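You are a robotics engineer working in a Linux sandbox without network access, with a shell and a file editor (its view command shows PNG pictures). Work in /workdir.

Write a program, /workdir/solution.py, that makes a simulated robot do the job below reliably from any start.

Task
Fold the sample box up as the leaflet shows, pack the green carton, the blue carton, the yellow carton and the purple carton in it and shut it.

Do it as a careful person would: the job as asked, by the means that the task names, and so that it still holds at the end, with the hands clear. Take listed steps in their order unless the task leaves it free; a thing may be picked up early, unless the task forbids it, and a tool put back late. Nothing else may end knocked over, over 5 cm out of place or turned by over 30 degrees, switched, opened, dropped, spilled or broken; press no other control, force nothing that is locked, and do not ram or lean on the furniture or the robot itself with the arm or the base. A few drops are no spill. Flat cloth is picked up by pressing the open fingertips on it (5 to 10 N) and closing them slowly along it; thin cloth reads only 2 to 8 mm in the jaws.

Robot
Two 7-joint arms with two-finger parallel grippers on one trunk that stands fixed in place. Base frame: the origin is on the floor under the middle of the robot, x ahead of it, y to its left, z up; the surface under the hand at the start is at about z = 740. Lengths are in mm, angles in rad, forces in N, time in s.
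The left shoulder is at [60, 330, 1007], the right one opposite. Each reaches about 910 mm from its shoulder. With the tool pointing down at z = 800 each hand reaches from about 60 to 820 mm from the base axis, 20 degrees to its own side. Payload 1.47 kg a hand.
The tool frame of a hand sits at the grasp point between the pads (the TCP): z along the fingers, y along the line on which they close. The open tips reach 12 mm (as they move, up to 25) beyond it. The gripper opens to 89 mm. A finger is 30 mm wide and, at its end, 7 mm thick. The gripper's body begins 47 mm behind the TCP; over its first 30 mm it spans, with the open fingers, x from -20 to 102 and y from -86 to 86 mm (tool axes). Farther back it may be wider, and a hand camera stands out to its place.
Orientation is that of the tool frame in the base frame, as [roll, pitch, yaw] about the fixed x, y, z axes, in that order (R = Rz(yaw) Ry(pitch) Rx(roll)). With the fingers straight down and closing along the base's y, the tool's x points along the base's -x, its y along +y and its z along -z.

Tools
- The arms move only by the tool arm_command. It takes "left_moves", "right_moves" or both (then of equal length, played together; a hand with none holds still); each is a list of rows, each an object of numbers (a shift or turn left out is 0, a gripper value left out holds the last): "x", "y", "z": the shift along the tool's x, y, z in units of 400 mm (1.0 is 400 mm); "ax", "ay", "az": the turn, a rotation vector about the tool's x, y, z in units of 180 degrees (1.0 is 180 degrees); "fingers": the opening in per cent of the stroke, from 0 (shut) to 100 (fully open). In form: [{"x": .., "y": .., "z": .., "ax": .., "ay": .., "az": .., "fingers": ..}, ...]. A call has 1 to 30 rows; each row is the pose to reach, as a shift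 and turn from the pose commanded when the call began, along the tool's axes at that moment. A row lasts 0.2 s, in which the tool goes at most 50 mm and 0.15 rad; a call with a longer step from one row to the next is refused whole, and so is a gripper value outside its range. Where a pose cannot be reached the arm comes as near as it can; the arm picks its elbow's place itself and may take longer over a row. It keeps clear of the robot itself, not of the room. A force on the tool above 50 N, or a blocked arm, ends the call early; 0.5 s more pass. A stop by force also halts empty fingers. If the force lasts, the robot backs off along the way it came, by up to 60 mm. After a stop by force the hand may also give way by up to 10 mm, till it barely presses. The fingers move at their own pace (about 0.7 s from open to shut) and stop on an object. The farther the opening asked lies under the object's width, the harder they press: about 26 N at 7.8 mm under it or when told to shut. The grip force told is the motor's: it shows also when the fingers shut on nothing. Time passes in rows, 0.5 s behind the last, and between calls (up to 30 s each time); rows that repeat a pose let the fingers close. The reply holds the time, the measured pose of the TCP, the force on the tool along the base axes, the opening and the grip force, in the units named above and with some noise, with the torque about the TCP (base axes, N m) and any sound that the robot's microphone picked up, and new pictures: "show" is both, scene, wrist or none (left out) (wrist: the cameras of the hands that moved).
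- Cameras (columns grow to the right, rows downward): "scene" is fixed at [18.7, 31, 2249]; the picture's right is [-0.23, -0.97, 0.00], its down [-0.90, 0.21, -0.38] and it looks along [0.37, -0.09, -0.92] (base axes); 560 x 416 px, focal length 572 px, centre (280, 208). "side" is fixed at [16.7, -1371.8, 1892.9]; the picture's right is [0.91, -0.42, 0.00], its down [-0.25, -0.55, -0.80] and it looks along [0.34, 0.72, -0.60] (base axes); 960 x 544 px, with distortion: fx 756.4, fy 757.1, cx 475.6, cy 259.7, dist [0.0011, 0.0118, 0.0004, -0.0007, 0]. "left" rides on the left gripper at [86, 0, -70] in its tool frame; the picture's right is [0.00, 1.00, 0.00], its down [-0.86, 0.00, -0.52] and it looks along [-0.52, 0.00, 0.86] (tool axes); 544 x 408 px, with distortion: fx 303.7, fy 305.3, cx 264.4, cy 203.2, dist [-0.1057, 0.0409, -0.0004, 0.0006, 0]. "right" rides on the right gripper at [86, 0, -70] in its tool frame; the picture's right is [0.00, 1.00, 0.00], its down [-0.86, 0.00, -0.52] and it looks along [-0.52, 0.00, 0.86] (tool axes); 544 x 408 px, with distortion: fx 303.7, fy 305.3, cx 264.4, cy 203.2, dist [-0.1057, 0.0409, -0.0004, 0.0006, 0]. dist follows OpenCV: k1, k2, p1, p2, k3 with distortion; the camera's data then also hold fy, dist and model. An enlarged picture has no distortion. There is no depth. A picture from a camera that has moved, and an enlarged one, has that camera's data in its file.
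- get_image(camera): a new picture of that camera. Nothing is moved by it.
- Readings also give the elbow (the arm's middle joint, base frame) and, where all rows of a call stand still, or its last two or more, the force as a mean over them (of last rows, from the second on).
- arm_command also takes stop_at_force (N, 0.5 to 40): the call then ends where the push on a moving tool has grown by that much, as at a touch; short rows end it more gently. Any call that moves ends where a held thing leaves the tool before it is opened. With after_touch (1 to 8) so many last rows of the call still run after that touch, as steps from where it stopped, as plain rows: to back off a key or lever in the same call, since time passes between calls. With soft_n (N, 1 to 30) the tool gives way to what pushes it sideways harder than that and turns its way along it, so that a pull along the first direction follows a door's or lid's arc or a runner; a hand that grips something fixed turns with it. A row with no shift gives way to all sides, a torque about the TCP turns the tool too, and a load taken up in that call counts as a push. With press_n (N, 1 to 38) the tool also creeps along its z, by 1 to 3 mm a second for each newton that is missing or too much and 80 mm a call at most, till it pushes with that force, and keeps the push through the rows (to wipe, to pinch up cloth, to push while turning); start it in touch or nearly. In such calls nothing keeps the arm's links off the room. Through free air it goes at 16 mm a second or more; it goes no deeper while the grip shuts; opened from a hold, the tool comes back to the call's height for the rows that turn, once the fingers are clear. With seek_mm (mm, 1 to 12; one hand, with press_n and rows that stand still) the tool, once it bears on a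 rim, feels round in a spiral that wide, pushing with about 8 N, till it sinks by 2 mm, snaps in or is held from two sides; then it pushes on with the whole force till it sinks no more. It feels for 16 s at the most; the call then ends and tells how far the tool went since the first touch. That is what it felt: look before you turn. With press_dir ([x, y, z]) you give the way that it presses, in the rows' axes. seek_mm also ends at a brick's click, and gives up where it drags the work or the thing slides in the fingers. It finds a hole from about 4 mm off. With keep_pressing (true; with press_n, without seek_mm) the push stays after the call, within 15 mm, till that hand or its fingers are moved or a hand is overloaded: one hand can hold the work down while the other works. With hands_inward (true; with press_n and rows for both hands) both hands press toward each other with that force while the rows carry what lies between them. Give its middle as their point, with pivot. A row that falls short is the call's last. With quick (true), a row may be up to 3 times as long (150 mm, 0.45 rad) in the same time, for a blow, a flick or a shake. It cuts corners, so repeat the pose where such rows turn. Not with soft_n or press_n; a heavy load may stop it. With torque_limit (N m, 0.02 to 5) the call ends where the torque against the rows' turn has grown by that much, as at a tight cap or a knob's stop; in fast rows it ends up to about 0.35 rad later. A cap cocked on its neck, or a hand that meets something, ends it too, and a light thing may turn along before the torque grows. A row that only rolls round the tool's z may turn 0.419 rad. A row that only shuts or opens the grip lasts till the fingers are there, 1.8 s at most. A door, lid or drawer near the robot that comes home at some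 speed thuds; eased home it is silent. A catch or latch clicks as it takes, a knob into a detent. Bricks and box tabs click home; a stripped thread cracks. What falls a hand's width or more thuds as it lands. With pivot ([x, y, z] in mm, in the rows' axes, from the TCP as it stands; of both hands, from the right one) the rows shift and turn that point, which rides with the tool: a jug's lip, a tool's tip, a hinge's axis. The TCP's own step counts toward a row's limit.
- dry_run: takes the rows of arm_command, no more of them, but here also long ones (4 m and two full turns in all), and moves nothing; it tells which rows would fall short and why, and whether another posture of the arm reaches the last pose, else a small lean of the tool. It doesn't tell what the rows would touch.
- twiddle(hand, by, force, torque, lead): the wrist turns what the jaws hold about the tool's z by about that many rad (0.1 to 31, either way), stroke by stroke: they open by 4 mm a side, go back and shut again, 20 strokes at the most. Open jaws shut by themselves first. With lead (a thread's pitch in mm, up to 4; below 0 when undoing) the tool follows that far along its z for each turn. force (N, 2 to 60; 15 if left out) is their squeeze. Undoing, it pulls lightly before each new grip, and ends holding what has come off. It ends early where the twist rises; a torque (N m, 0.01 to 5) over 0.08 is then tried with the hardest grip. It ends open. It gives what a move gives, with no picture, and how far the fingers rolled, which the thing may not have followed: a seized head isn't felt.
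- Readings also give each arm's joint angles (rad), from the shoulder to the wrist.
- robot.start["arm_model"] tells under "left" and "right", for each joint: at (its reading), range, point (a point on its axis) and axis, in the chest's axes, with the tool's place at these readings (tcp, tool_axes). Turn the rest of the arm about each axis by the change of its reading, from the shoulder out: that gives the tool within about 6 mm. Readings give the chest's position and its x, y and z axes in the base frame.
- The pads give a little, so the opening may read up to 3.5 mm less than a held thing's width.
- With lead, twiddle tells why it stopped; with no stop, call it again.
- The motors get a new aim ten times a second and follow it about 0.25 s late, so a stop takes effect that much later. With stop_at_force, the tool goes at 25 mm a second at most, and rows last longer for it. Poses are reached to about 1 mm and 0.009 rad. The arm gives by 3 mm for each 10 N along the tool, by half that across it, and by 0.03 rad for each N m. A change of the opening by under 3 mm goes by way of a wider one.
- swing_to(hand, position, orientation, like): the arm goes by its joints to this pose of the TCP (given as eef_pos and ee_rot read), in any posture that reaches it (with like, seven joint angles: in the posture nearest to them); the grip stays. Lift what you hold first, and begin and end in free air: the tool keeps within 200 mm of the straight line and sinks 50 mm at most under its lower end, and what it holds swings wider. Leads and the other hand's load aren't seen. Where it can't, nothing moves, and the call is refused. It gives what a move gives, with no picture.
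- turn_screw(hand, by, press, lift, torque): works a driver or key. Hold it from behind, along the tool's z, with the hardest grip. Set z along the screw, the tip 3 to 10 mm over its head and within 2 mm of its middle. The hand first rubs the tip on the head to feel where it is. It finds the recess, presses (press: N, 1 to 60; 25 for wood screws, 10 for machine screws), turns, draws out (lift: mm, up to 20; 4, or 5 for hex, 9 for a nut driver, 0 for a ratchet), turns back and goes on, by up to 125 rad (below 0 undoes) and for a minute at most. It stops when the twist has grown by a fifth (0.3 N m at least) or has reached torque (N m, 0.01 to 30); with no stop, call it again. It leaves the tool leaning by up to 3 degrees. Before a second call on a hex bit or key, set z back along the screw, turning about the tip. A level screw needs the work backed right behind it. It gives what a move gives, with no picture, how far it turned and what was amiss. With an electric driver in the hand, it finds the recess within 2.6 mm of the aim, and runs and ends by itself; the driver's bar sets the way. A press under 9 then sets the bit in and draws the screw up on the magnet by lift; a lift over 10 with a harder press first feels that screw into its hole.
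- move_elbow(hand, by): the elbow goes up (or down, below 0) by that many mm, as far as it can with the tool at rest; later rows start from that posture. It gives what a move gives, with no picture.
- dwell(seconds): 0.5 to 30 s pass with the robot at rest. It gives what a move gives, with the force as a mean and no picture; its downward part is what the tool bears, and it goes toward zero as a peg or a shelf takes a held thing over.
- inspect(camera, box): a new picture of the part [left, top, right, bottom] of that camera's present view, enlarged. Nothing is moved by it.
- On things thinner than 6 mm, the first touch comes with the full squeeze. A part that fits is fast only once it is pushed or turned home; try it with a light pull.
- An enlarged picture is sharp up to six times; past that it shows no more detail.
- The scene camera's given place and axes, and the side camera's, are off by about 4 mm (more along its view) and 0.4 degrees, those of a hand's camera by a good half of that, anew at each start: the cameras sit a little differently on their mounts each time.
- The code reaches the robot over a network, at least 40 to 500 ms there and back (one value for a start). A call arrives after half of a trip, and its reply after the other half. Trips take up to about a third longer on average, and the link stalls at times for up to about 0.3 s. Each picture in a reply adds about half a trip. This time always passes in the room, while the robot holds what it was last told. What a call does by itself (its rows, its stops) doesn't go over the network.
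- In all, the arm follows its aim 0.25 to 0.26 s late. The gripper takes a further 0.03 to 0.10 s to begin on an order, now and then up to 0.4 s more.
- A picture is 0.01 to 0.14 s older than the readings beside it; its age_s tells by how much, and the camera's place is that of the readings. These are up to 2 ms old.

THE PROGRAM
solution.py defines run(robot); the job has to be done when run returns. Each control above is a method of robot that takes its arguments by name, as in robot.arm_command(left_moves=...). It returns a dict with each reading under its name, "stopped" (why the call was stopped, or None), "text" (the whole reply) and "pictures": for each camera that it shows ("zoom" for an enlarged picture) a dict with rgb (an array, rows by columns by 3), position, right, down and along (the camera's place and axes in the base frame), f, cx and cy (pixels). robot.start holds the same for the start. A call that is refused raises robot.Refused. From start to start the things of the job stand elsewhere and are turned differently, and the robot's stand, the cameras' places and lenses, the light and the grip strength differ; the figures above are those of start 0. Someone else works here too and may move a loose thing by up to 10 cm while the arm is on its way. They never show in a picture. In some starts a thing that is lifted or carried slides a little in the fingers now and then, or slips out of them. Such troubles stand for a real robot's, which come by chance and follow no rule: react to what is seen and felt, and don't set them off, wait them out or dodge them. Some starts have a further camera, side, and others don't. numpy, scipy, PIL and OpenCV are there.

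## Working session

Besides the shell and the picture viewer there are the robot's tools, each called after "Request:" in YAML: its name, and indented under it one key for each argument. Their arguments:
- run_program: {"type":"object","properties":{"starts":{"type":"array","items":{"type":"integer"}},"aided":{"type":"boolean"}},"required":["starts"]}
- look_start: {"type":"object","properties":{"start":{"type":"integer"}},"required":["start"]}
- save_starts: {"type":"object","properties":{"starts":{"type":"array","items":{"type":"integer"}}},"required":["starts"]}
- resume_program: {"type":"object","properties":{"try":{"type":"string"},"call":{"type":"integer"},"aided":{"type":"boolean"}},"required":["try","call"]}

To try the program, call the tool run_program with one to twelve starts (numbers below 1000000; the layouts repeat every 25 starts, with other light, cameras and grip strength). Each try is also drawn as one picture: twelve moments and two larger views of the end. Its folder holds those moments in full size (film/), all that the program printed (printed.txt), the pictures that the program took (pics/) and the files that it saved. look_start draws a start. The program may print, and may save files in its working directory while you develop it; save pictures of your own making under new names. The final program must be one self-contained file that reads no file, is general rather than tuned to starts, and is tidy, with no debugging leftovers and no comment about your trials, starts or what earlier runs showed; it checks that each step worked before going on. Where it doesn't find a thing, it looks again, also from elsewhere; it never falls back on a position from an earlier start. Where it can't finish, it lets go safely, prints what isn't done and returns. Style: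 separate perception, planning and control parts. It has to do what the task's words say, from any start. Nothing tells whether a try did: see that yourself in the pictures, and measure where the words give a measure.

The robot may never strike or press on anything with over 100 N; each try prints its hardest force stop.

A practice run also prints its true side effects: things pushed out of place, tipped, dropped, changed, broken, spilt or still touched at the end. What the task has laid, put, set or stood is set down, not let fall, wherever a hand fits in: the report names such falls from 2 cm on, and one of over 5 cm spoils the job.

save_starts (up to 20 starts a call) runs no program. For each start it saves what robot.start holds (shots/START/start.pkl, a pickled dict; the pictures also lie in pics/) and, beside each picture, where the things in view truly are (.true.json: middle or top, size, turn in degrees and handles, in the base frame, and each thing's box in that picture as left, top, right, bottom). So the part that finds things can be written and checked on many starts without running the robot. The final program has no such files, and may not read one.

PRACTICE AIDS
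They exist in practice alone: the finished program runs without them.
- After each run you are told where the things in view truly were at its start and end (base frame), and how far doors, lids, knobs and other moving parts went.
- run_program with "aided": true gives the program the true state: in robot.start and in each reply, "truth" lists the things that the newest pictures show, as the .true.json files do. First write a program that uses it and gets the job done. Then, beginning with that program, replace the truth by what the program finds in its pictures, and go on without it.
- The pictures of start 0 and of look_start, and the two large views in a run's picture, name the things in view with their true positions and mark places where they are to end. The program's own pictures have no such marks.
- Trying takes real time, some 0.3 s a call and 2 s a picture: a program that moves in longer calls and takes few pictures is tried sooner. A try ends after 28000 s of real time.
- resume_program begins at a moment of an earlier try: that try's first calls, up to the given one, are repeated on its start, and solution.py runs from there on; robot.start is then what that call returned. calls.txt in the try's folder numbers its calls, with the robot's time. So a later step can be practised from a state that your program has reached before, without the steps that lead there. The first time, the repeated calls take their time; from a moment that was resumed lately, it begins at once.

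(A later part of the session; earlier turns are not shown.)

```bash
cd /workdir && sed -n 1,330p dev/p5_control.py
```

```text
# =============================================================================
# Control
# =============================================================================

class Kinematics:
    """Joint angles of one arm for a pose, with the elbow kept up."""

    def __init__(self, model, chest, chest_axes):
        self.at, self.range = vec(*model["at"]), np.array(model["range"])
        self.points = np.array(model["point"]) @ chest_axes + chest
        self.axes = np.array(model["axis"]) @ chest_axes
        self.tcp = np.array(model["tcp"]) @ chest_axes + chest
        self.tool = (np.array(model["tool_axes"]) @ chest_axes).T

    def forward(self, q):
        p, R = self.tcp, self.tool
        for i in range(6, -1, -1):
            turn = Rotation.from_rotvec(unit(self.axes[i]) * (q[i] - self.at[i])).as_matrix()
            p, R = self.points[i] + turn @ (p - self.points[i]), turn @ R
        return p, R

    def inverse(self, pose):
        def error(q):
            p, R = self.forward(q)
            return np.r_[p - pose.p, 200 * Rotation.from_matrix(R @ pose.R.T).as_rotvec(), 5 * q[2]]

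        return least_squares(error, vec(0, 0, 0, 1.8, 0, 1.2, 0), bounds=self.range.T).x


class Arms:
    """Moves the hands through absolute poses and keeps the latest readings."""

    def __init__(self, robot):
        start = robot.start
        self.robot, self.reading, self.clicks = robot, dict(start), 0
        self.kinematics = {h: Kinematics(start["arm_model"][h], vec(*start["chest position"]),
                                         np.array(start["chest axes"])) for h in HANDS}
        self.aim = {h: self.pose(h) for h in HANDS}

    def pose(self, hand):
        R = Rotation.from_euler("xyz", self.reading[hand + "_ee_rot"]).as_matrix()
        return Pose(self.reading[hand + "_eef_pos"], R)

    def force(self, hand):
        return vec(*self.reading[hand + "_force"])

    def width(self, hand):
        return self.reading[hand + "_width"]

    def fingertip(self, hand, pad=None):
        pose, width = self.pose(hand), self.width(hand)
        p = pose.p + pose.R[:, 2] * tip_reach(width)
        if pad is not None:
            p += pose.R[:, 1] * np.sign(pose.R[:, 1] @ vec(pad)) * width / 2
        return p

    def solids(self, looking):
        """Rough shapes of what may hide the bench from a hand's camera."""
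        solids = []
        for hand in HANDS:
            pose, gap, tip = self.pose(hand), self.width(hand) / 2, tip_reach(self.width(hand))
            shapes = [np.vstack([cuboid((-15, gap, tip), (15, gap + 7, tip)),
                                 cuboid((-17, gap, tip - 45), (17, gap + 22, tip - 45))]),
                      np.vstack([cuboid((-19, gap, tip - 35), (19, gap + 24, tip - 35)),
                                 cuboid((-20, 12, -47), (20, gap / 2 + 55, -47))])]
            shapes += [shape * (1, -1, 1) for shape in shapes]
            if hand != looking:
                shapes += [cuboid((-45, -55, -z - 50), (45, 55, -z)) for z in range(47, 250, 50)]
                shapes += [cuboid((0, -22, -115), (108, 22, -50)), cuboid((-55, -18, -118), (0, 18, -72))]
                forearm = np.linspace(pose.p - WRIST * pose.R[:, 2], self.reading[hand + "_elbow"], 6)
                solids += [cuboid(p - 55, p + 55) for p in forearm]
            solids += [pose.p + shape @ pose.R.T for shape in shapes]
        return solids

    def take(self, reply):
        self.reading.update(reply)
        self.clicks += sum(line.count("click") for line in re.findall(r"heard.*", reply["text"]))
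        return reply

    def wait(self, seconds):
        self.take(self.robot.dwell(seconds=seconds))

    def swing(self, hand, pose):
        """Go by the joints, into the elbow-up posture. Returns whether the robot agreed."""
        try:
            self.take(self.robot.swing_to(hand=hand, position=pose.p.tolist(),
                                          orientation=Rotation.from_matrix(pose.R).as_euler("xyz").tolist(),
                                          like=self.kinematics[hand].inverse(pose).tolist()))
        except self.robot.Refused:
            return False
        self.aim[hand] = pose.opened(None)
        self.trim(hand)
        return True

    def move(self, paths, step=48.0, rest=0, carrying=False, **options):
        """Play {hand: pose or list of poses} together, at most step mm a row, and rest for some rows.
        Card that springs out from between the fingers ends a call and resets both aims; unless
        something is being carried, the move then goes on. Returns whether a wanted touch ended it."""
        rows = self._rows(paths, step, rest)
        while any(rows.values()):
            part = {h: r[:30] for h, r in rows.items()}
            moves = {h + "_moves": [self._row(self.aim[h], pose) for pose in r] for h, r in part.items()}
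            reply = self.take(self.robot.arm_command(**moves, **options))
            if reply["stopped"]:
                if "as much as was asked" in reply["stopped"]:
                    self.trim(*rows)
                    return True
                meant = dict(self.aim)
                self.settle(*HANDS)
                if carrying or "left the tool" not in reply["stopped"]:
                    raise Setback(reply["stopped"])
                done = int(re.search(r"row (\d+)", reply["text"]).group(1))
                left = {h: r[min(done, len(r) - 1):] for h, r in rows.items()}
                for hand in set(HANDS) - set(rows):
                    self.move({hand: meant[hand]}, step=8)
            else:
                self.aim.update({h: r[-1] for h, r in part.items()})
                for hand, short in re.findall(r"(\w+) hand out of reach[^:]*: rows? ([\d, ]+)", reply["text"]):
                    if hand in part and str(len(part[hand])) in re.findall(r"\d+", short):
                        self.settle(hand)
                left = {h: r[30:] for h, r in rows.items()}
            rows = self._rows(left, step + 0.01, 0)
        return False

    def settle(self, *hands):
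        """Take the measured pose as the commanded one."""
        self.aim.update({h: self.pose(h) for h in hands})

    def trim(self, *hands):
        """Correct the aim of a hand at rest by its readings; a turn within the arm's accuracy is ignored."""
        for hand in hands:
            pose, aim = self.pose(hand), self.aim[hand]
            astray = Rotation.from_matrix(pose.R @ aim.R.T).magnitude() > 0.011
            self.aim[hand] = Pose(pose.p, pose.R if astray else aim.R)

    def _rows(self, paths, step, rest):
        paths = {h: p if isinstance(p, list) else [p] for h, p in paths.items()}
        last = {h: self.aim[h] for h in paths}
        rows = {h: [] for h in paths}
        for i in range(max(map(len, paths.values()))):
            goal = {h: p[min(i, len(p) - 1)] for h, p in paths.items()}
            turns = {h: Rotation.from_matrix(last[h].R.T @ goal[h].R).as_rotvec() for h in paths}
            count = max(1, *(math.ceil(max(np.linalg.norm(goal[h].p - last[h].p) / step,
                                           np.linalg.norm(turns[h]) / 0.145) - 1e-6) for h in paths))
            for h in paths:
                for k in np.arange(1, count + 1) / count:
                    rows[h].append(Pose(last[h].p + k * (goal[h].p - last[h].p),
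                                        last[h].R @ Rotation.from_rotvec(k * turns[h]).as_matrix(), goal[h].width))
            last = goal
        return {h: r + r[-1:] * rest for h, r in rows.items()}

    @staticmethod
    def _row(origin, pose):
        shift = origin.R.T @ (pose.p - origin.p) / 400
        turn = Rotation.from_matrix(origin.R.T @ pose.R).as_rotvec() / math.pi
        row = dict(zip(("x", "y", "z", "ax", "ay", "az"), np.r_[shift, turn].tolist()))
        if pose.width is not None:
            row["fingers"] = float(np.clip(100 * pose.width / STROKE, 0, 100))
        return row


class Hold:
    """Shut fingers that press a panel on the bench. The aim lies deeper by what the arm gives."""

    def __init__(self, box, at, axes):
        self.box, self.at, self.axes, self.load = box, at, axes, 0.0

    def pose(self, load, height=0.0):
        give = vec(0, -0.17, -0.58) - 0.27 * self.axes[:, 2] * (1, 1, 0)
        return self.box.tip(vec(*self.at, CARD + 9 * abs(self.axes[2, 0]) + height) + load * give, self.axes, 0)


class Hands(Arms):
    """Going about over the bench, holding the box down, sliding it, and carrying cartons."""

    CARRY_HEIGHT = 45

    def __init__(self, robot):
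        super().__init__(robot)
        self.holds, self.load = {}, None

    def route(self, hand, goal, clearance):
        """Up, across with the fingertips this high, and down; the wrist turns the way it can."""
        up, over = self.aim[hand].opened(None).at_least(clearance), goal.at_least(clearance)
        turn = wrap(azimuth(wrist_offset(hand, over)) - azimuth(wrist_offset(hand, up))) \
            + heading(hand, over) - heading(hand, up)
        half = rot_z(turn / 2) @ up.R
        tilt = Rotation.from_matrix(rot_z(-turn / 2) @ over.R @ half.T).as_rotvec()
        middle = Pose((up.p + over.p) / 2, Rotation.from_rotvec(tilt / 2).as_matrix() @ half, goal.width)
        slow = goal.at_least(min(clearance, 48))
        count = math.ceil((slow.p[2] - goal.p[2]) / 14)
        return [up, middle, over, slow] + [slow.shifted((goal.p - slow.p) * (k + 1) / count) for k in range(count)]

    def travel(self, goals, clearance=110, carrying=False):
        self.move({h: self.route(h, goal, clearance) for h, goal in goals.items()}, rest=1, carrying=carrying)
        if any(np.linalg.norm(self.pose(h).p - goal.p) > 12 for h, goal in goals.items()):
            raise Setback("a hand did not get where it was sent")
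        self.trim(*goals)

    def retire(self, *hands):
        """Let go and wait aside."""
        for hand in hands:
            self.release(hand)
        out = [h for h in hands if np.linalg.norm(self.aim[h].p - rest_pose(h).p) > 20]
        if out:
            self.move({h: self.route(h, rest_pose(h), 175) for h in out})
        for hand in hands:
            if abs(self.reading[hand + "_joint angles"][2]) > 0.9 and not self.holds and not self.load:
                self.swing(hand, rest_pose(hand))

    def back_off(self):
        """After a setback: put a carton back, ease off the box, open the hands a little and lift them."""
        load, self.load = self.load, None
        if load and self._has(load[0]):
            self.move({load[0].hand: self.aim[load[0].hand].at_least(self.CARRY_HEIGHT)}, step=20)
            self.carry(*load[:2])
            self.put(*load, load[0].gap)
        for hand in list(self.holds):
            self.release(hand)
        self.move({h: self.aim[h].opened(self.width(h) + 12) for h in HANDS})
        self.move({h: self.aim[h].at_least(90) for h in HANDS}, step=12)
        self.retire(*HANDS)

    def hold(self, hand, hold, force, clearance):
        self.release(hand)
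        self.travel({hand: hold.pose(0, 11)}, clearance)
        if self.force(hand)[2] > 6:
            raise Setback("something is in the way of the holding hand")
        self.holds[hand], hold.load = hold, 0.7 * force
        self.move({hand: [hold.pose(0), hold.pose(hold.load)]}, step=5, rest=2)
        self.bear(hand, force)

    def bear(self, hand, force):
        hold = self.holds[hand]
        hold.load = min(hold.load + force - self.force(hand)[2], force + 12)
        self.move({hand: hold.pose(hold.load)}, step=4, rest=2)

    def holds_at(self, hand, at):
        return hand in self.holds and self.holds[hand].at == at

    def release(self, hand):
        if hand in self.holds:
            hold = self.holds.pop(hand)
            self.move({hand: [hold.pose(0), hold.pose(0, 12)]}, step=6)

    def slide(self, drag):
        first, last = drag.frames[0], drag.frames[-1]
        self.travel({h: drag.pose(h, first, 12, 8) for h in HANDS})
        self.move({h: [drag.pose(h, first, gap, -0.7) for gap in (12, -7)] for h in HANDS}, step=4, rest=2)
        pushes = [self.force(h) @ first.R @ out for h, (_, out) in drag.grips.items()]
        if min(pushes) < 4:
            raise Setback("the box is not between the hands")
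        self.move({h: [drag.pose(h, frame, -7, 0.5) for frame in drag.frames] for h in HANDS}, step=25)
        self.move({h: [drag.pose(h, last, 1, 0.5), drag.pose(h, last, 10, 1)] for h in HANDS}, step=25)

    def pick(self, grip, carton, floor):
        hand = grip.hand
        self.travel({hand: grip.pose(carton, floor + 24, grip.gap)}, 60)
        if self.move({hand: grip.pose(carton, floor, grip.gap)}, step=5, stop_at_force=5):
            raise Setback("the fingers came down on something")
        self.move({hand: grip.pose(carton, floor, -8)}, rest=1)
        self._check_held(grip)
        self.load = grip, carton, floor
        self.move({hand: grip.pose(carton, self.CARRY_HEIGHT, -8)}, step=20, carrying=True)
        self._check_held(grip)

    def _has(self, grip):
        return -4.5 < self.width(grip.hand) - grip.span < 3

    def _check_held(self, grip):
        if not self._has(grip):
            raise Setback("the carton is not in the fingers")

    def carry(self, grip, frame):
        self.travel({grip.hand: grip.pose(frame, self.CARRY_HEIGHT, -8)}, 0, carrying=True)
        self._check_held(grip)

    def put(self, grip, frame, floor, gap):
        """Set the carton down and let go. If it meets something on the way, lift it and return False."""
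        hand, down = grip.hand, grip.pose(frame, floor - 0.5, -8)
        self.move({hand: down}, step=4, carrying=True, stop_at_force=5)
        if self.pose(hand).p[2] > down.p[2] + 11:
            self.move({hand: grip.pose(frame, self.CARRY_HEIGHT, -8)}, step=20, carrying=True)
            return False
        self.load = None
        self.move({hand: self.aim[hand].opened(grip.span + gap)})
        self.move({hand: self.aim[hand].at_least(50)}, step=20)
        return True


class Folder(Hands):
    """The strokes that fold the box, in its frame. A crease keeps about half of the angle that it
    is bent to, so panels are folded well past where they are to stay."""

    def push_edge(self, hand, box, pad, out, force):
        """Press a pad on a cut edge with this force; pad(depth) is its pose. Returns the depth."""
        self.move({hand: [pad(-9), pad(force)]}, step=4, rest=2)
        return force + np.clip(force - self.force(hand) @ box.R @ out, -3, 3)

    def pry(self, hand, box, hinge, out, length, camera):
        """Lift a flat panel: the pad on its edge takes it up by friction."""
        def pad(distance, z):
            return box.tip(vec(*hinge, z) + out * distance, leaning(out, 6, camera), 45, out)

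        self.travel({hand: pad(length + 9, 8)})
        depth = self.push_edge(hand, box, lambda d: pad(length - d, -0.4), out, 12)
        self.move({hand: [pad(length * cosd(a) - depth, length * sind(a) - 3 * sind(a) ** 2 - 0.3)
                          for a in range(0, 57, 4)] + [pad(length - 6, 0.77 * length)]}, step=4)

    def fold_over(self, hand, box, hinge, out, radius, camera, angle, seconds, approach):
        """Get under a raised panel, take it over to this angle and keep it there for a while."""
        def pad(distance, z):
            return box.tip(vec(*hinge, z) + out * distance, leaning(out, 6, camera), 45, out)

        if approach:
            self.travel({hand: pad(radius + 16, 40)})
        arc = [pad(radius * cosd(a) + 1.5 * sind(a), 1.5 + radius * sind(a) - 1.5 * cosd(a))
               for a in np.linspace(22, angle, 16)]
        self.move({hand: [pad(radius + 14, 25), pad(radius + 14, 3), pad(radius + 3, 3)] + arc}, step=8)
        self.wait(seconds)
        way_out = [(-0.8, 0.8), (-0.3, 1.2), (0.5, 1.3), (1, 2.5)][angle < 150:]
        self.move({hand: [pad(radius * d, radius * z) for d, z in way_out]}, step=12)

    def fold_ear(self, hand, box, end):
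        """Sweep an ear round to the inside and pinch it against its side wall."""
        def pad(x, y, z=9, width=32):
            return box.tip((SIGN[hand] * x, end * y, z), leaning(X, 0, Y), width, -SIGN[hand] * X)

        self.travel({hand: pad(158, 90)}, 60)
```

```bash
cd /workdir && sed -n 331,800p dev/p5_control.py; cat dev/hooks.py dev/b.sh
```

```text
        self.move({hand: [pad(*p) for p in ((125, 95), (105, 95), (92, 88), (82, 76), (77, 66), (77, 26))]}, step=9)
        self.move({hand: [pad(109 - w, 26, 9, w) for w in (27, 21.5, 16, 11)]}, rest=3)
        self.move({hand: [pad(109 - w, 26, 9, w) for w in (16, 21.5, 27, 32)] + [pad(77, 26, 60)]}, step=15)

    def raise_front(self, box):
        """From beyond the bench's edge, stand the front wall up and bend its top inward."""
        def pad(y, z, lean=15):
            return box.tip((45, y, z), leaning(-Y, lean, X), 56, -Y)

        self.travel({"right": pad(-143, 12)})
        self.move({"right": [pad(-142, 2), pad(-139, -7), pad(-131, -7)]}, step=4, rest=1)
        way = ((-129.5, 2), (-126, 12), (-121, 21), (-113, 31), (-102, 41), (-88, 49), (-74, 55, 10), (-58, 59, 5),
               (-45, 58, 0), (-35, 51, 0), (-28, 43, 0), (-25, 37, 0))
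        self.move({"right": [pad(*p) for p in way]}, step=7, rest=4)
        self.move({"right": [pad(-30, 50, 0), pad(-45, 66, 0), pad(-75, 72, 0), pad(-90, 100, 0)]}, step=15)

    def roll_front(self, box, curled):
        """Hook the inner wall down, draw it toward the front wall and push its tabs into the slots.
        A wall that is curled from an earlier go is stood up first. Returns whether the walls met."""
        def pad(y, z, width=50, lean=28):
            return box.tip((50, y, z), leaning(-Y, lean, -X), width, Y)

        if curled:
            way = ((-78, 52, 38), (-50, 51, 38), (-28.5, 49, 38), (-28, 39, 36, 20), (-27, 29, 37, 8), (-27, 20, 41, -2))
        else:
            way = ((-100, 62), (-75, 66), (-56, 66), (-40, 60), (-29, 50), (-24, 38, 46, 22), (-24, 29, 44, 10),
                   (-26, 20, 44, -2))
        self.travel({"right": pad(*way[0])})
        self.move({"right": [pad(*p) for p in way[1:] + ((-30, 11, 42, -15), (-35, 5, 38, -15))]}, step=5, rest=2)
        for y, z in ((-58, 9), (-62, 10), (-66, 11), (-70, 12), (-73, 13), (-76, 14)):
            self.move({"right": pad(y, z, 0, -15)}, step=5, rest=2)
            if self.width("right") < 15:
                break
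        clicks, met = self.clicks, self.width("right") < 20
        for z in range(9, -8, -4) if met else ():
            self.move({"right": pad(-56, z, 0, 0)}, step=4, rest=2)
            if self.clicks > clicks or self.force("right")[2] > 36 or self.fingertip("right")[2] < TABLE_Z + 4.5:
                break
        self.move({"right": self.aim["right"].opened(self.width("right") + 12)})
        self.move({"right": [pad(-45, z, 22 if met else 44, 0) for z in (10, 70)]}, step=15)
        return met

    def seat_front(self, box):
        """Press the top of the front wall square."""
        def tips(z):
            return box.tip((50, -54, z), leaning(X, 0, -X), 0)

        self.travel({"right": tips(46)}, 60)
        for z in (35, 31, 28):
            self.move({"right": tips(z)}, step=3, rest=2)
        self.move({"right": tips(50)}, step=8)

    def pry_lid(self, box):
        """Lift lid and back wall together by the far edge of the right wing."""
        out, camera, radius = rot_z(-12) @ Y, rot_z(-12) @ X, 133.8

        def pad(x, y, z, lean=0):
            return box.tip((x, y, z), leaning(out, lean, camera), 50, out, -X)

        def on_edge(angle, depth, dz):
            return pad(111 - 0.25 * max(depth, 0), 59 + radius * cosd(angle) - depth, radius * sind(angle) + dz,
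                       6 * max(0, 1 - angle / 50))

        self.travel({"right": on_edge(0, -9, 8)})
        depth = self.push_edge("right", box, lambda d: on_edge(0, d, -1.5), out, 9)
        self.move({"right": [on_edge(a, depth * (1 - a / 100), -18 * (a / 90) ** 2)
                             for a in (0, 1, 3, 6, 10, 15, 20, 26, 32, 38, 44, 50, 58, 66, 74, 82)]}, step=20, rest=2)
        self.move({"right": [pad(110, 130, 95), pad(112, 160, 80), pad(185, 165, 85)]}, step=35)

    def raise_back(self, box, edge):
        """Stand the lid up, draw the back wall upright by the flap, then lay the lid out flat with
        the flap held upright, which creases it. Returns whether the flap stayed between the fingers."""
        def pad(y, z, width, lean=0):
            return box.tip((70, y, z), leaning(-Y, lean, X), width, Y)

        def pinch(z):
            self.move({"right": [pad(62, z, w) for w in (60, 40, 20, 8, 0) if w < self.width("right") + 2]}, rest=3)
            return self.width("right") > 1.8

        sweep = [(222, 72), (195, 76), (172, 92), (148, 106), (120, 118), (90, 123), (62, 124)]
        first = max(0, sum(y > edge[0] + 38 for y, _ in sweep[:5]) - 1)
        self.travel({"right": pad(*sweep[first], 85)}, 175)
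        self.move({"right": [pad(y, z, 85) for y, z in sweep[first + 1:]]}, step=25, rest=1)
        if not pinch(124):
            return False
        self.move({"right": pad(40, 124, 0, 10)}, step=3, rest=10, press_n=7, press_dir=[0, 0, -1])
        self.trim("right")
        self.move({"right": self.aim["right"].opened(14)})
        self.move({"right": pad(62, 132, 40)}, step=12, rest=1)
        self.trim("right")
        if not pinch(132):
            return False
        radii = {a: 141 - 17 * sind(a) ** 2 for a in range(77, -1, -11)}
        self.move({"right": [pad(59 + r * cosd(a), 9 + r * sind(a), 0) for a, r in radii.items()]}, step=30, rest=1)
        held = self.width("right") > 1.8
        self.move({"right": self.aim["right"].opened(14)})
        return held

    def crease_flap(self, box):
        """Tip the flap, which stands between the fingers, over a little further."""
        def pad(angle, radius, width=45, lean=6, x=35):
            point = (x, 202.1 + radius * cosd(angle) + 1.5 * sind(angle), 1.5 + radius * sind(angle) - 1.5 * cosd(angle))
            return box.tip(point, leaning(Y, lean, X), width, Y)

        self.move({"right": [pad(90, 8, 15, 0, 70), pad(90, 14, 30, 0, 70), pad(90, 18, 45, 0, 70), pad(90, 18)]}, step=15)
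        self.move({"right": [pad(a, 22) for a in np.linspace(100, 128, 4)]}, step=8, rest=1)
        self.move({"right": [pad(100, 24), pad(70, 28), pad(50, 36), pad(80, 65)]}, step=12)


class Closer:
    """Shuts the lid with the right hand, while the left keeps the box from sliding."""

    ACROSS, GAP, AJAR = 22, 38.0, 21

    def __init__(self, hands, box):
        self.hands, self.box = hands, box

    def spanning(self, far, near, shift=0.0):
        """The pose with the two fingertips at these Y and Z."""
        lean = azimuth(far - near)
        return self.box.tip((self.ACROSS, far[0] + shift, far[1]), leaning(-Y, lean, X), np.linalg.norm(far - near), Y)

    def on_lid(self, opening, near, shift=0.0):
        """The near fingertip at this Y and Z, the far one on top of the lid."""
        offset = vec(near) - lid_point(0, -1.5, opening)
        along, under = offset @ (-cosd(opening), sind(opening)), offset @ (-sind(opening), -cosd(opening))
        far = lid_point(along - math.sqrt(self.GAP ** 2 - under ** 2), -1.5, opening)
        return self.spanning(far, vec(near), shift)

    def front_stop(self, y):
        return self.box.tip((-15, y, 26), rot(X, 12) @ leaning(-X, 25, -Y), 0, corner=Y)

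    def back_stop(self, y):
        return self.box.tip((self.ACROSS + 12, y, 14), leaning(-X, 30, Y), 0, corner=-Y)

    def swing_over(self, edge):
        """Bring the lid over from behind till it is just ajar and the wings are inside the walls."""
        def behind(angle):
            point = (self.ACROSS, 52.5 + 141 * cosd(angle) + angle / 18.75, 141 * sind(angle) - 12.5 - angle / 15)
            return self.box.tip(point, leaning(Y, 6 * max(0, 1 - angle / 50), X), 80, Y)

        def over(opening):
            far = lid_point(86, -1.5, opening)
            return self.spanning(far, far - (62, 0))

        hands, box = self.hands, self.box
        first = max(16, azimuth(edge - (59, 0)) - 20)
        start = behind(first)
        start = start.shifted(box.R @ Y * max(0, edge[0] + 31 - 52.5 - 141 * cosd(first)))
        hands.travel({"right": start, "left": self.front_stop(-71).shifted(box.R @ (-20, 0, 30))}, max(110, edge[1] + 45))
        hands.move({"left": [self.front_stop(-70), self.front_stop(-62)], "right": [start, behind(first)]}, step=6)
        hands.move({"right": [behind(a) for a in (20, 25, 32, 40, 48, 56, 64, 72, 80, 86) if a > first]}, step=22, rest=1)
        for openings in ((80, 70, 60, 50, 40), (30, self.AJAR)):
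            hands.move({"right": [over(e) for e in openings]}, step=12, rest=2)
            if np.linalg.norm(hands.force("right")) > 9:
                hands.move({"right": [over(e) for e in (50, 65, 80)] + [over(80).shifted(0, 0, 45)]}, step=12)
                raise Setback("the lid is caught on its way down")

    def back_up(self):
        """Move the left hand from the front wall round to the back wall."""
        hands, box = self.hands, self.box
        out = self.front_stop(-72).shifted(box.R @ (-5, 0, 4))
        aside = box.tip((-230, -20, 170), leaning(X, 0, X), 0)
        behind = [self.back_stop(y).shifted(box.R @ (x, 0, z)) for x, y, z in ((-184, 110, 116), (-74, 85, 36), (0, 72, 0))]
        hands.move({"left": [out, out.shifted(box.R @ (-100, -8, 80)), aside] + behind}, rest=1)
        hands.trim("left")
        hands.move({"left": self.back_stop(60.5)}, step=4, rest=1)

    def tuck(self):
        """Bend the flap in with the near finger, lower it behind the front wall and press the lid home."""
        hands, box, ajar = self.hands, self.box, self.AJAR
        far = lid_point(70, -1.5, ajar)
        hands.move({"right": [self.spanning(far, lid_point(146, 0, ajar)), self.spanning(far, lid_point(135, 18, ajar)),
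                              self.on_lid(ajar, lid_point(122, 18, ajar))]}, step=8, rest=1)
        shift, flap = 2.0, lid_point(103.5, 18, ajar)
        for _ in range(3):
            hands.move({"right": self.on_lid(ajar, flap, shift), "left": self.back_stop(58.5)}, step=4, rest=2)
            pushed_back = box.from_base(hands.fingertip("left"))[1] - FINGER_WIDTH / 2 - 60.5
            lack = flap[0] + pushed_back - box.from_base(hands.fingertip("right", box.R @ -Y))[1]
            if abs(lack) < 1:
                break
            shift += np.clip(lack, -4, 5)
        hands.move({"right": [self.on_lid(e, lid_point(103.5, 18, e), shift) for e in (16, 12.5)]}, step=4, rest=1)
        for opening, near in ((9, (-47, 41)), (6, (-54, 41.5)), (3, (-57, 45)), (0, (-57, 47))):
            pushing = opening > 7
            hands.move({"right": self.on_lid(opening, near, shift * pushing),
                        "left": self.back_stop(58.5 if pushing else 60)}, step=4, rest=2)
            if hands.force("right")[2] > 14:
                break
        hands.wait(4)
        hands.move({"right": hands.aim["right"].shifted(0, 0, 25)}, step=5)
        away = [self.back_stop(y).shifted(box.R @ (x, 0, z)) for x, y, z in ((0, 75, 0), (-94, 90, 86), (-230, 60, 150))]
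        hands.move({"left": away}, step=25)


# ---- dev hooks ----
import sys, pickle, time, traceback
np.set_printoptions(precision=1, suppress=True, linewidth=220)
_LOG = open('log.txt', 'w', buffering=1); _REC = []; _S = {'n': 0, 'truth': {}, 'fresh': set(), 't': 0, 'job': None}
def log(*a): print('%4d %5.0f' % (_S['n'], _S['t']), *a, file=_LOG)
_TN = {'front': 'front wall', 'top': 'wall top', 'inner': 'inner wall', 'back': 'back wall', 'flap': 'lid flap', 'left wing': 'left lid wing', 'right wing': 'right lid wing'}
def _ab(k): return {'lid': 'lid', 'flap': 'fl', 'front': 'fw', 'top': 'wt', 'inner': 'iw', 'back': 'bw'}.get(k) or ''.join(w[0] for w in k.split())
def _tbox():
    T = _S['truth']
    if 'sample box' not in T: return None
    t = T['sample box']; c = vec(*t['centre'][:2]); y0 = t['yaw']
    P = [((0, 0), c)] if 'sample box' in _S['fresh'] else []
    pts = (('left side', (-106.5, 0)), ('right side', (106.5, 0)), ('front wall', (0, -59)), ('back wall', (0, 59)))
    if t['tilt'] > 8: P = []; pts = (('lid', (0, 94.1)), ('lid flap', (0, 202.1)))
    P += [(p, vec(*T[k]['pivot'][:2])) for k, p in pts if k in _S['fresh']]
    if not P: return None
    f = lambda v: np.r_[np.concatenate([rot_z(v[2])[:2, :2] @ vec(p) + v[:2] - q for p, q in P]), v[2] - y0]
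    return Frame(*least_squares(f, [c[0], c[1], y0]).x)
class _Proxy:
    def __init__(s, r): s.r = r; s.start = r.start; s.Refused = r.Refused
    def __getattr__(s, name):
        def call(**k):
            _S['n'] += 1
            st = [f.name for f in traceback.extract_stack()[:-1] if f.name not in ('move', '<lambda>', 'attempt', 'run', '_attempt', '_run', '<listcomp>', '<module>') and f.filename == __file_name__]
            try: r = getattr(s.r, name)(**k)
            except s.Refused as e: log('REFUSED', name, e); raise
            _S['t'] = r.get('time_s', _S['t'])
            if r.get('truth'):
                new = {t['name'].replace('sample box ', ''): t for t in r['truth']}; _S['truth'].update(new); _S['fresh'] = set(new)
            j = _S['job']
            if name != 'get_image' and j:
                j.hands.reading.update(r); B = j.box or Frame(0, 0, 0); out = []
                for h in HANDS:
                    mv = h + '_moves' in k or k.get('hand') == h
                    if mv: out.append('%s tip %s F %s w %.1f q %s' % (h[0].upper(), B.from_base(j.hands.fingertip(h)), j.hands.force(h) @ B.R, j.hands.width(h), vec(*r[h + '_joint angles'])[[1, 2, 6]]))
                    elif h in j.hands.holds or np.linalg.norm(j.hands.force(h)) > 3: out.append('(%s F %s)' % (h[0], j.hands.force(h) @ B.R))
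                log('  .', '/'.join(st[-2:]), name if name != 'arm_command' else '', ' '.join(out))
            for l in r['text'].split('\n'):
                if not l.startswith(('time_s', 'left_', 'right_', 'chest', 'left joints', 'right joints')) and 'times; it has' not in l and 'stops so far' not in l and l.strip() and l.strip() != 'taken': log('  !', l[:220])
            return r
        return call
__file_name__ = _Proxy.__init__.__code__.co_filename
_vi = View.__init__
def _view(s, camera, picture, mount, hidden):
    _vi(s, camera, picture, mount, hidden); s.n = _S['n']
    _REC.append(('view', s.n, camera, mount.copy(), [h.astype(np.float32) for h in hidden], {k: dict(_S['truth'][k]) for k in _S['fresh']}))
View.__init__ = _view
_bs = BoxSighting.__init__
def _sight(s, views, frame, folds, loose, parts=PANELS):
    _bs(s, views, frame, folds, loose, parts); T = _tbox()
    err = '?' if T is None else vec(*T.from_base(s.frame.to_base((0, 47 if len(parts) > 5 else 150, 0)))[:2] - (0, 47 if len(parts) > 5 else 150), wrap(s.frame.yaw - T.yaw))
    a = []
    for k in PANELS:
        t = _S['truth'].get(_TN.get(k, k)) if _TN.get(k, k) in _S['fresh'] else None
        e = s.folds.get(k, 0)
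        if k in loose or (t and 'now' in t and abs(t['now'] - e) > 4): a.append('%s=%.0f/%s' % (_ab(k), e, '%.0f' % t['now'] if t else '?'))
    log('SEE', 'ok' if s.sure else 'UNSURE', 'at %.0f %.0f %.1f' % (s.frame.x, s.frame.y, s.frame.yaw), 'moved', s.fit.values[:3], 'err', err, 'n %d sh %.2f st %.3f db %.2f' % (s.fit.support, s.fit.share, s.stray, s.fit.doubt[:2].max()), ' '.join(a))
    _REC.append(('box', [v.n for v in views], (frame.x, frame.y, frame.yaw), dict(folds), dict(loose), list(parts), T and (T.x, T.y, T.yaw)))
BoxSighting.__init__ = _sight
def _cerr(name, c):
    t = _S['truth'].get(name + ' carton')
    return None if not c else ('%.0f %.0f %.0f' % (c.x, c.y, c.yaw), t and vec(c.x - t['centre'][0], c.y - t['centre'][1], wrap(c.yaw - t['yaw'], 180)), t and (t['centre'][2], t['tilt']))
_fc = find_carton
def find_carton(views, name, bench):
    c = _fc(views, name, bench); log('FIND', name, _cerr(name, c)); return c
_cs = carton_shows
def carton_shows(view, name, frame):
    r = _cs(view, name, frame); log('SHOWS', name, r, _cerr(name, frame)); _REC.append(('shows', view.n, name, (frame.x, frame.y, frame.yaw))); return r
_pk = Hands.pick
def _pick(s, grip, carton, floor):
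    name = [n for n, c in _S['job'].cartons.items() if c is carton][0]; log('PICK', name, grip.hand, grip.span, _cerr(name, carton)); return _pk(s, grip, carton, floor)
Hands.pick = _pick
_af = Bench.account_for
def _acc(s, solids):
    _af(s, solids)
    if solids: log('BENCH front %.1f left %.0f right %.0f back %.0f' % (s.front, s.left, s.right, s.back))
Bench.account_for = _acc
_at = Job.attempt
def _attempt(s, step, tries=5):
    _S['job'] = s; name = getattr(step, 'func', step).__name__ + ' ' + ' '.join(getattr(step, 'args', ()))
    if name.strip() == STOP_AT: raise Trouble('dev stop')
    def wrapped(count):
        log('STEP', name, count); s.box and s.bench and None not in s.cartons.values() and _dump(s)
        if count: print('retry', name, count, 't', _S['t'])
        try: r = step(count)
        except Trouble as e: log('SETBACK', e); print(' setback', e); raise
        if not r: log('NOT DONE', name)
        return r
    return _at(s, wrapped, min(tries, MAX_TRIES))
Job.attempt = _attempt
_run0 = run
def run(robot):
    try: _run0(_Proxy(robot))
    except Exception: log(traceback.format_exc()); print(traceback.format_exc()[-600:])
    finally: pickle.dump(_REC, open('rec.pkl', 'wb'))
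import zlib, base64
def _dump(j):
    fr = lambda f: f and (f.x, f.y, f.yaw); b = j.bench
    d = dict(box=fr(j.box), folds=j.folds, cartons={k: fr(c) for k, c in j.cartons.items()}, packed=j.packed,
             holds={h: (fr(o.box), o.at, o.axes, o.load) for h, o in j.hands.holds.items()}, aim={h: (a.p, a.R, a.width) for h, a in j.hands.aim.items()},
             bench=b and {k: v for k, v in b.__dict__.items() if k != 'plan'})
    _REC.append(('state', _S['n'], base64.b64encode(zlib.compress(pickle.dumps(d))).decode()))
def _restore(j, blob):
    d = pickle.loads(zlib.decompress(base64.b64decode(blob))); j.box = Frame(*d['box']); j.folds = d['folds']; j.packed = d['packed']
    j.cartons = {k: Frame(*c) for k, c in d['cartons'].items()}
    for h, (b, at, axes, load) in d['holds'].items():
        j.hands.holds[h] = Hold(Frame(*b), at, axes); j.hands.holds[h].load = load; j.hands.aim[h] = Pose(*d['aim'][h])
    j.bench = Bench.__new__(Bench); j.bench.__dict__.update(d['bench']); j.bench.plan = Plan((160, -700), (1000, 700), 2.0)
def angles(job, cams=('right',), keys=('front', 'top', 'inner')):
    for c in cams: job.hands.take(job.hands.robot.get_image(camera=c)); fresh = _S['fresh']
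    T = _tbox(); log('ANG', ' '.join('%s=%s' % (_ab(k), '%.1f' % _S['truth'][_TN.get(k, k)]['now'] if _TN.get(k, k) in fresh else '?') for k in keys), T and 'box %.1f %.1f %.1f' % (T.x, T.y, T.yaw))
# usage: b.sh [final | STOP_AT MAX_TRIES]
cd /workdir; cat dev/p[1-6]_*.py > solution.py
if [ "$1" != final ]; then cat dev/hooks.py >> solution.py; echo "STOP_AT='$1'; MAX_TRIES=${2:-3}" >> solution.py; fi
python3 -m py_compile solution.py
```

```bash
cd /workdir && ls runs 2>/dev/null | tail -20; cat dev/lg.sh; ls -d */ 
```

```text
046_start3
046_start4
046_start5
046_start6
046_start7
046_start8
046_start9
047_start11
048_start1
048_start10
048_start11
048_start12
048_start14
048_start16
048_start17
048_start2
048_start20
048_start22
048_start5
048_start6
# usage: lg.sh run 'from' 'to'   prints a part of the log, shortened
awk -v a="$2" -v b="${3:-zzzz}" '$0~a{p=1} p&&$0~b&&!($0~a){exit} p' /workdir/runs/$1/log.txt | sed 's/ q \[[^]]*\]//g; s/ n [0-9]* sh/ sh/; s/ st 0.0[0-9]* db.....//; s/; the commanded pose.*//; s/  */ /g; s/\[ /[/g' | cut -c1-${W:-190}
__pycache__/
dev/
pics/
runs/
shots/
start0/
```

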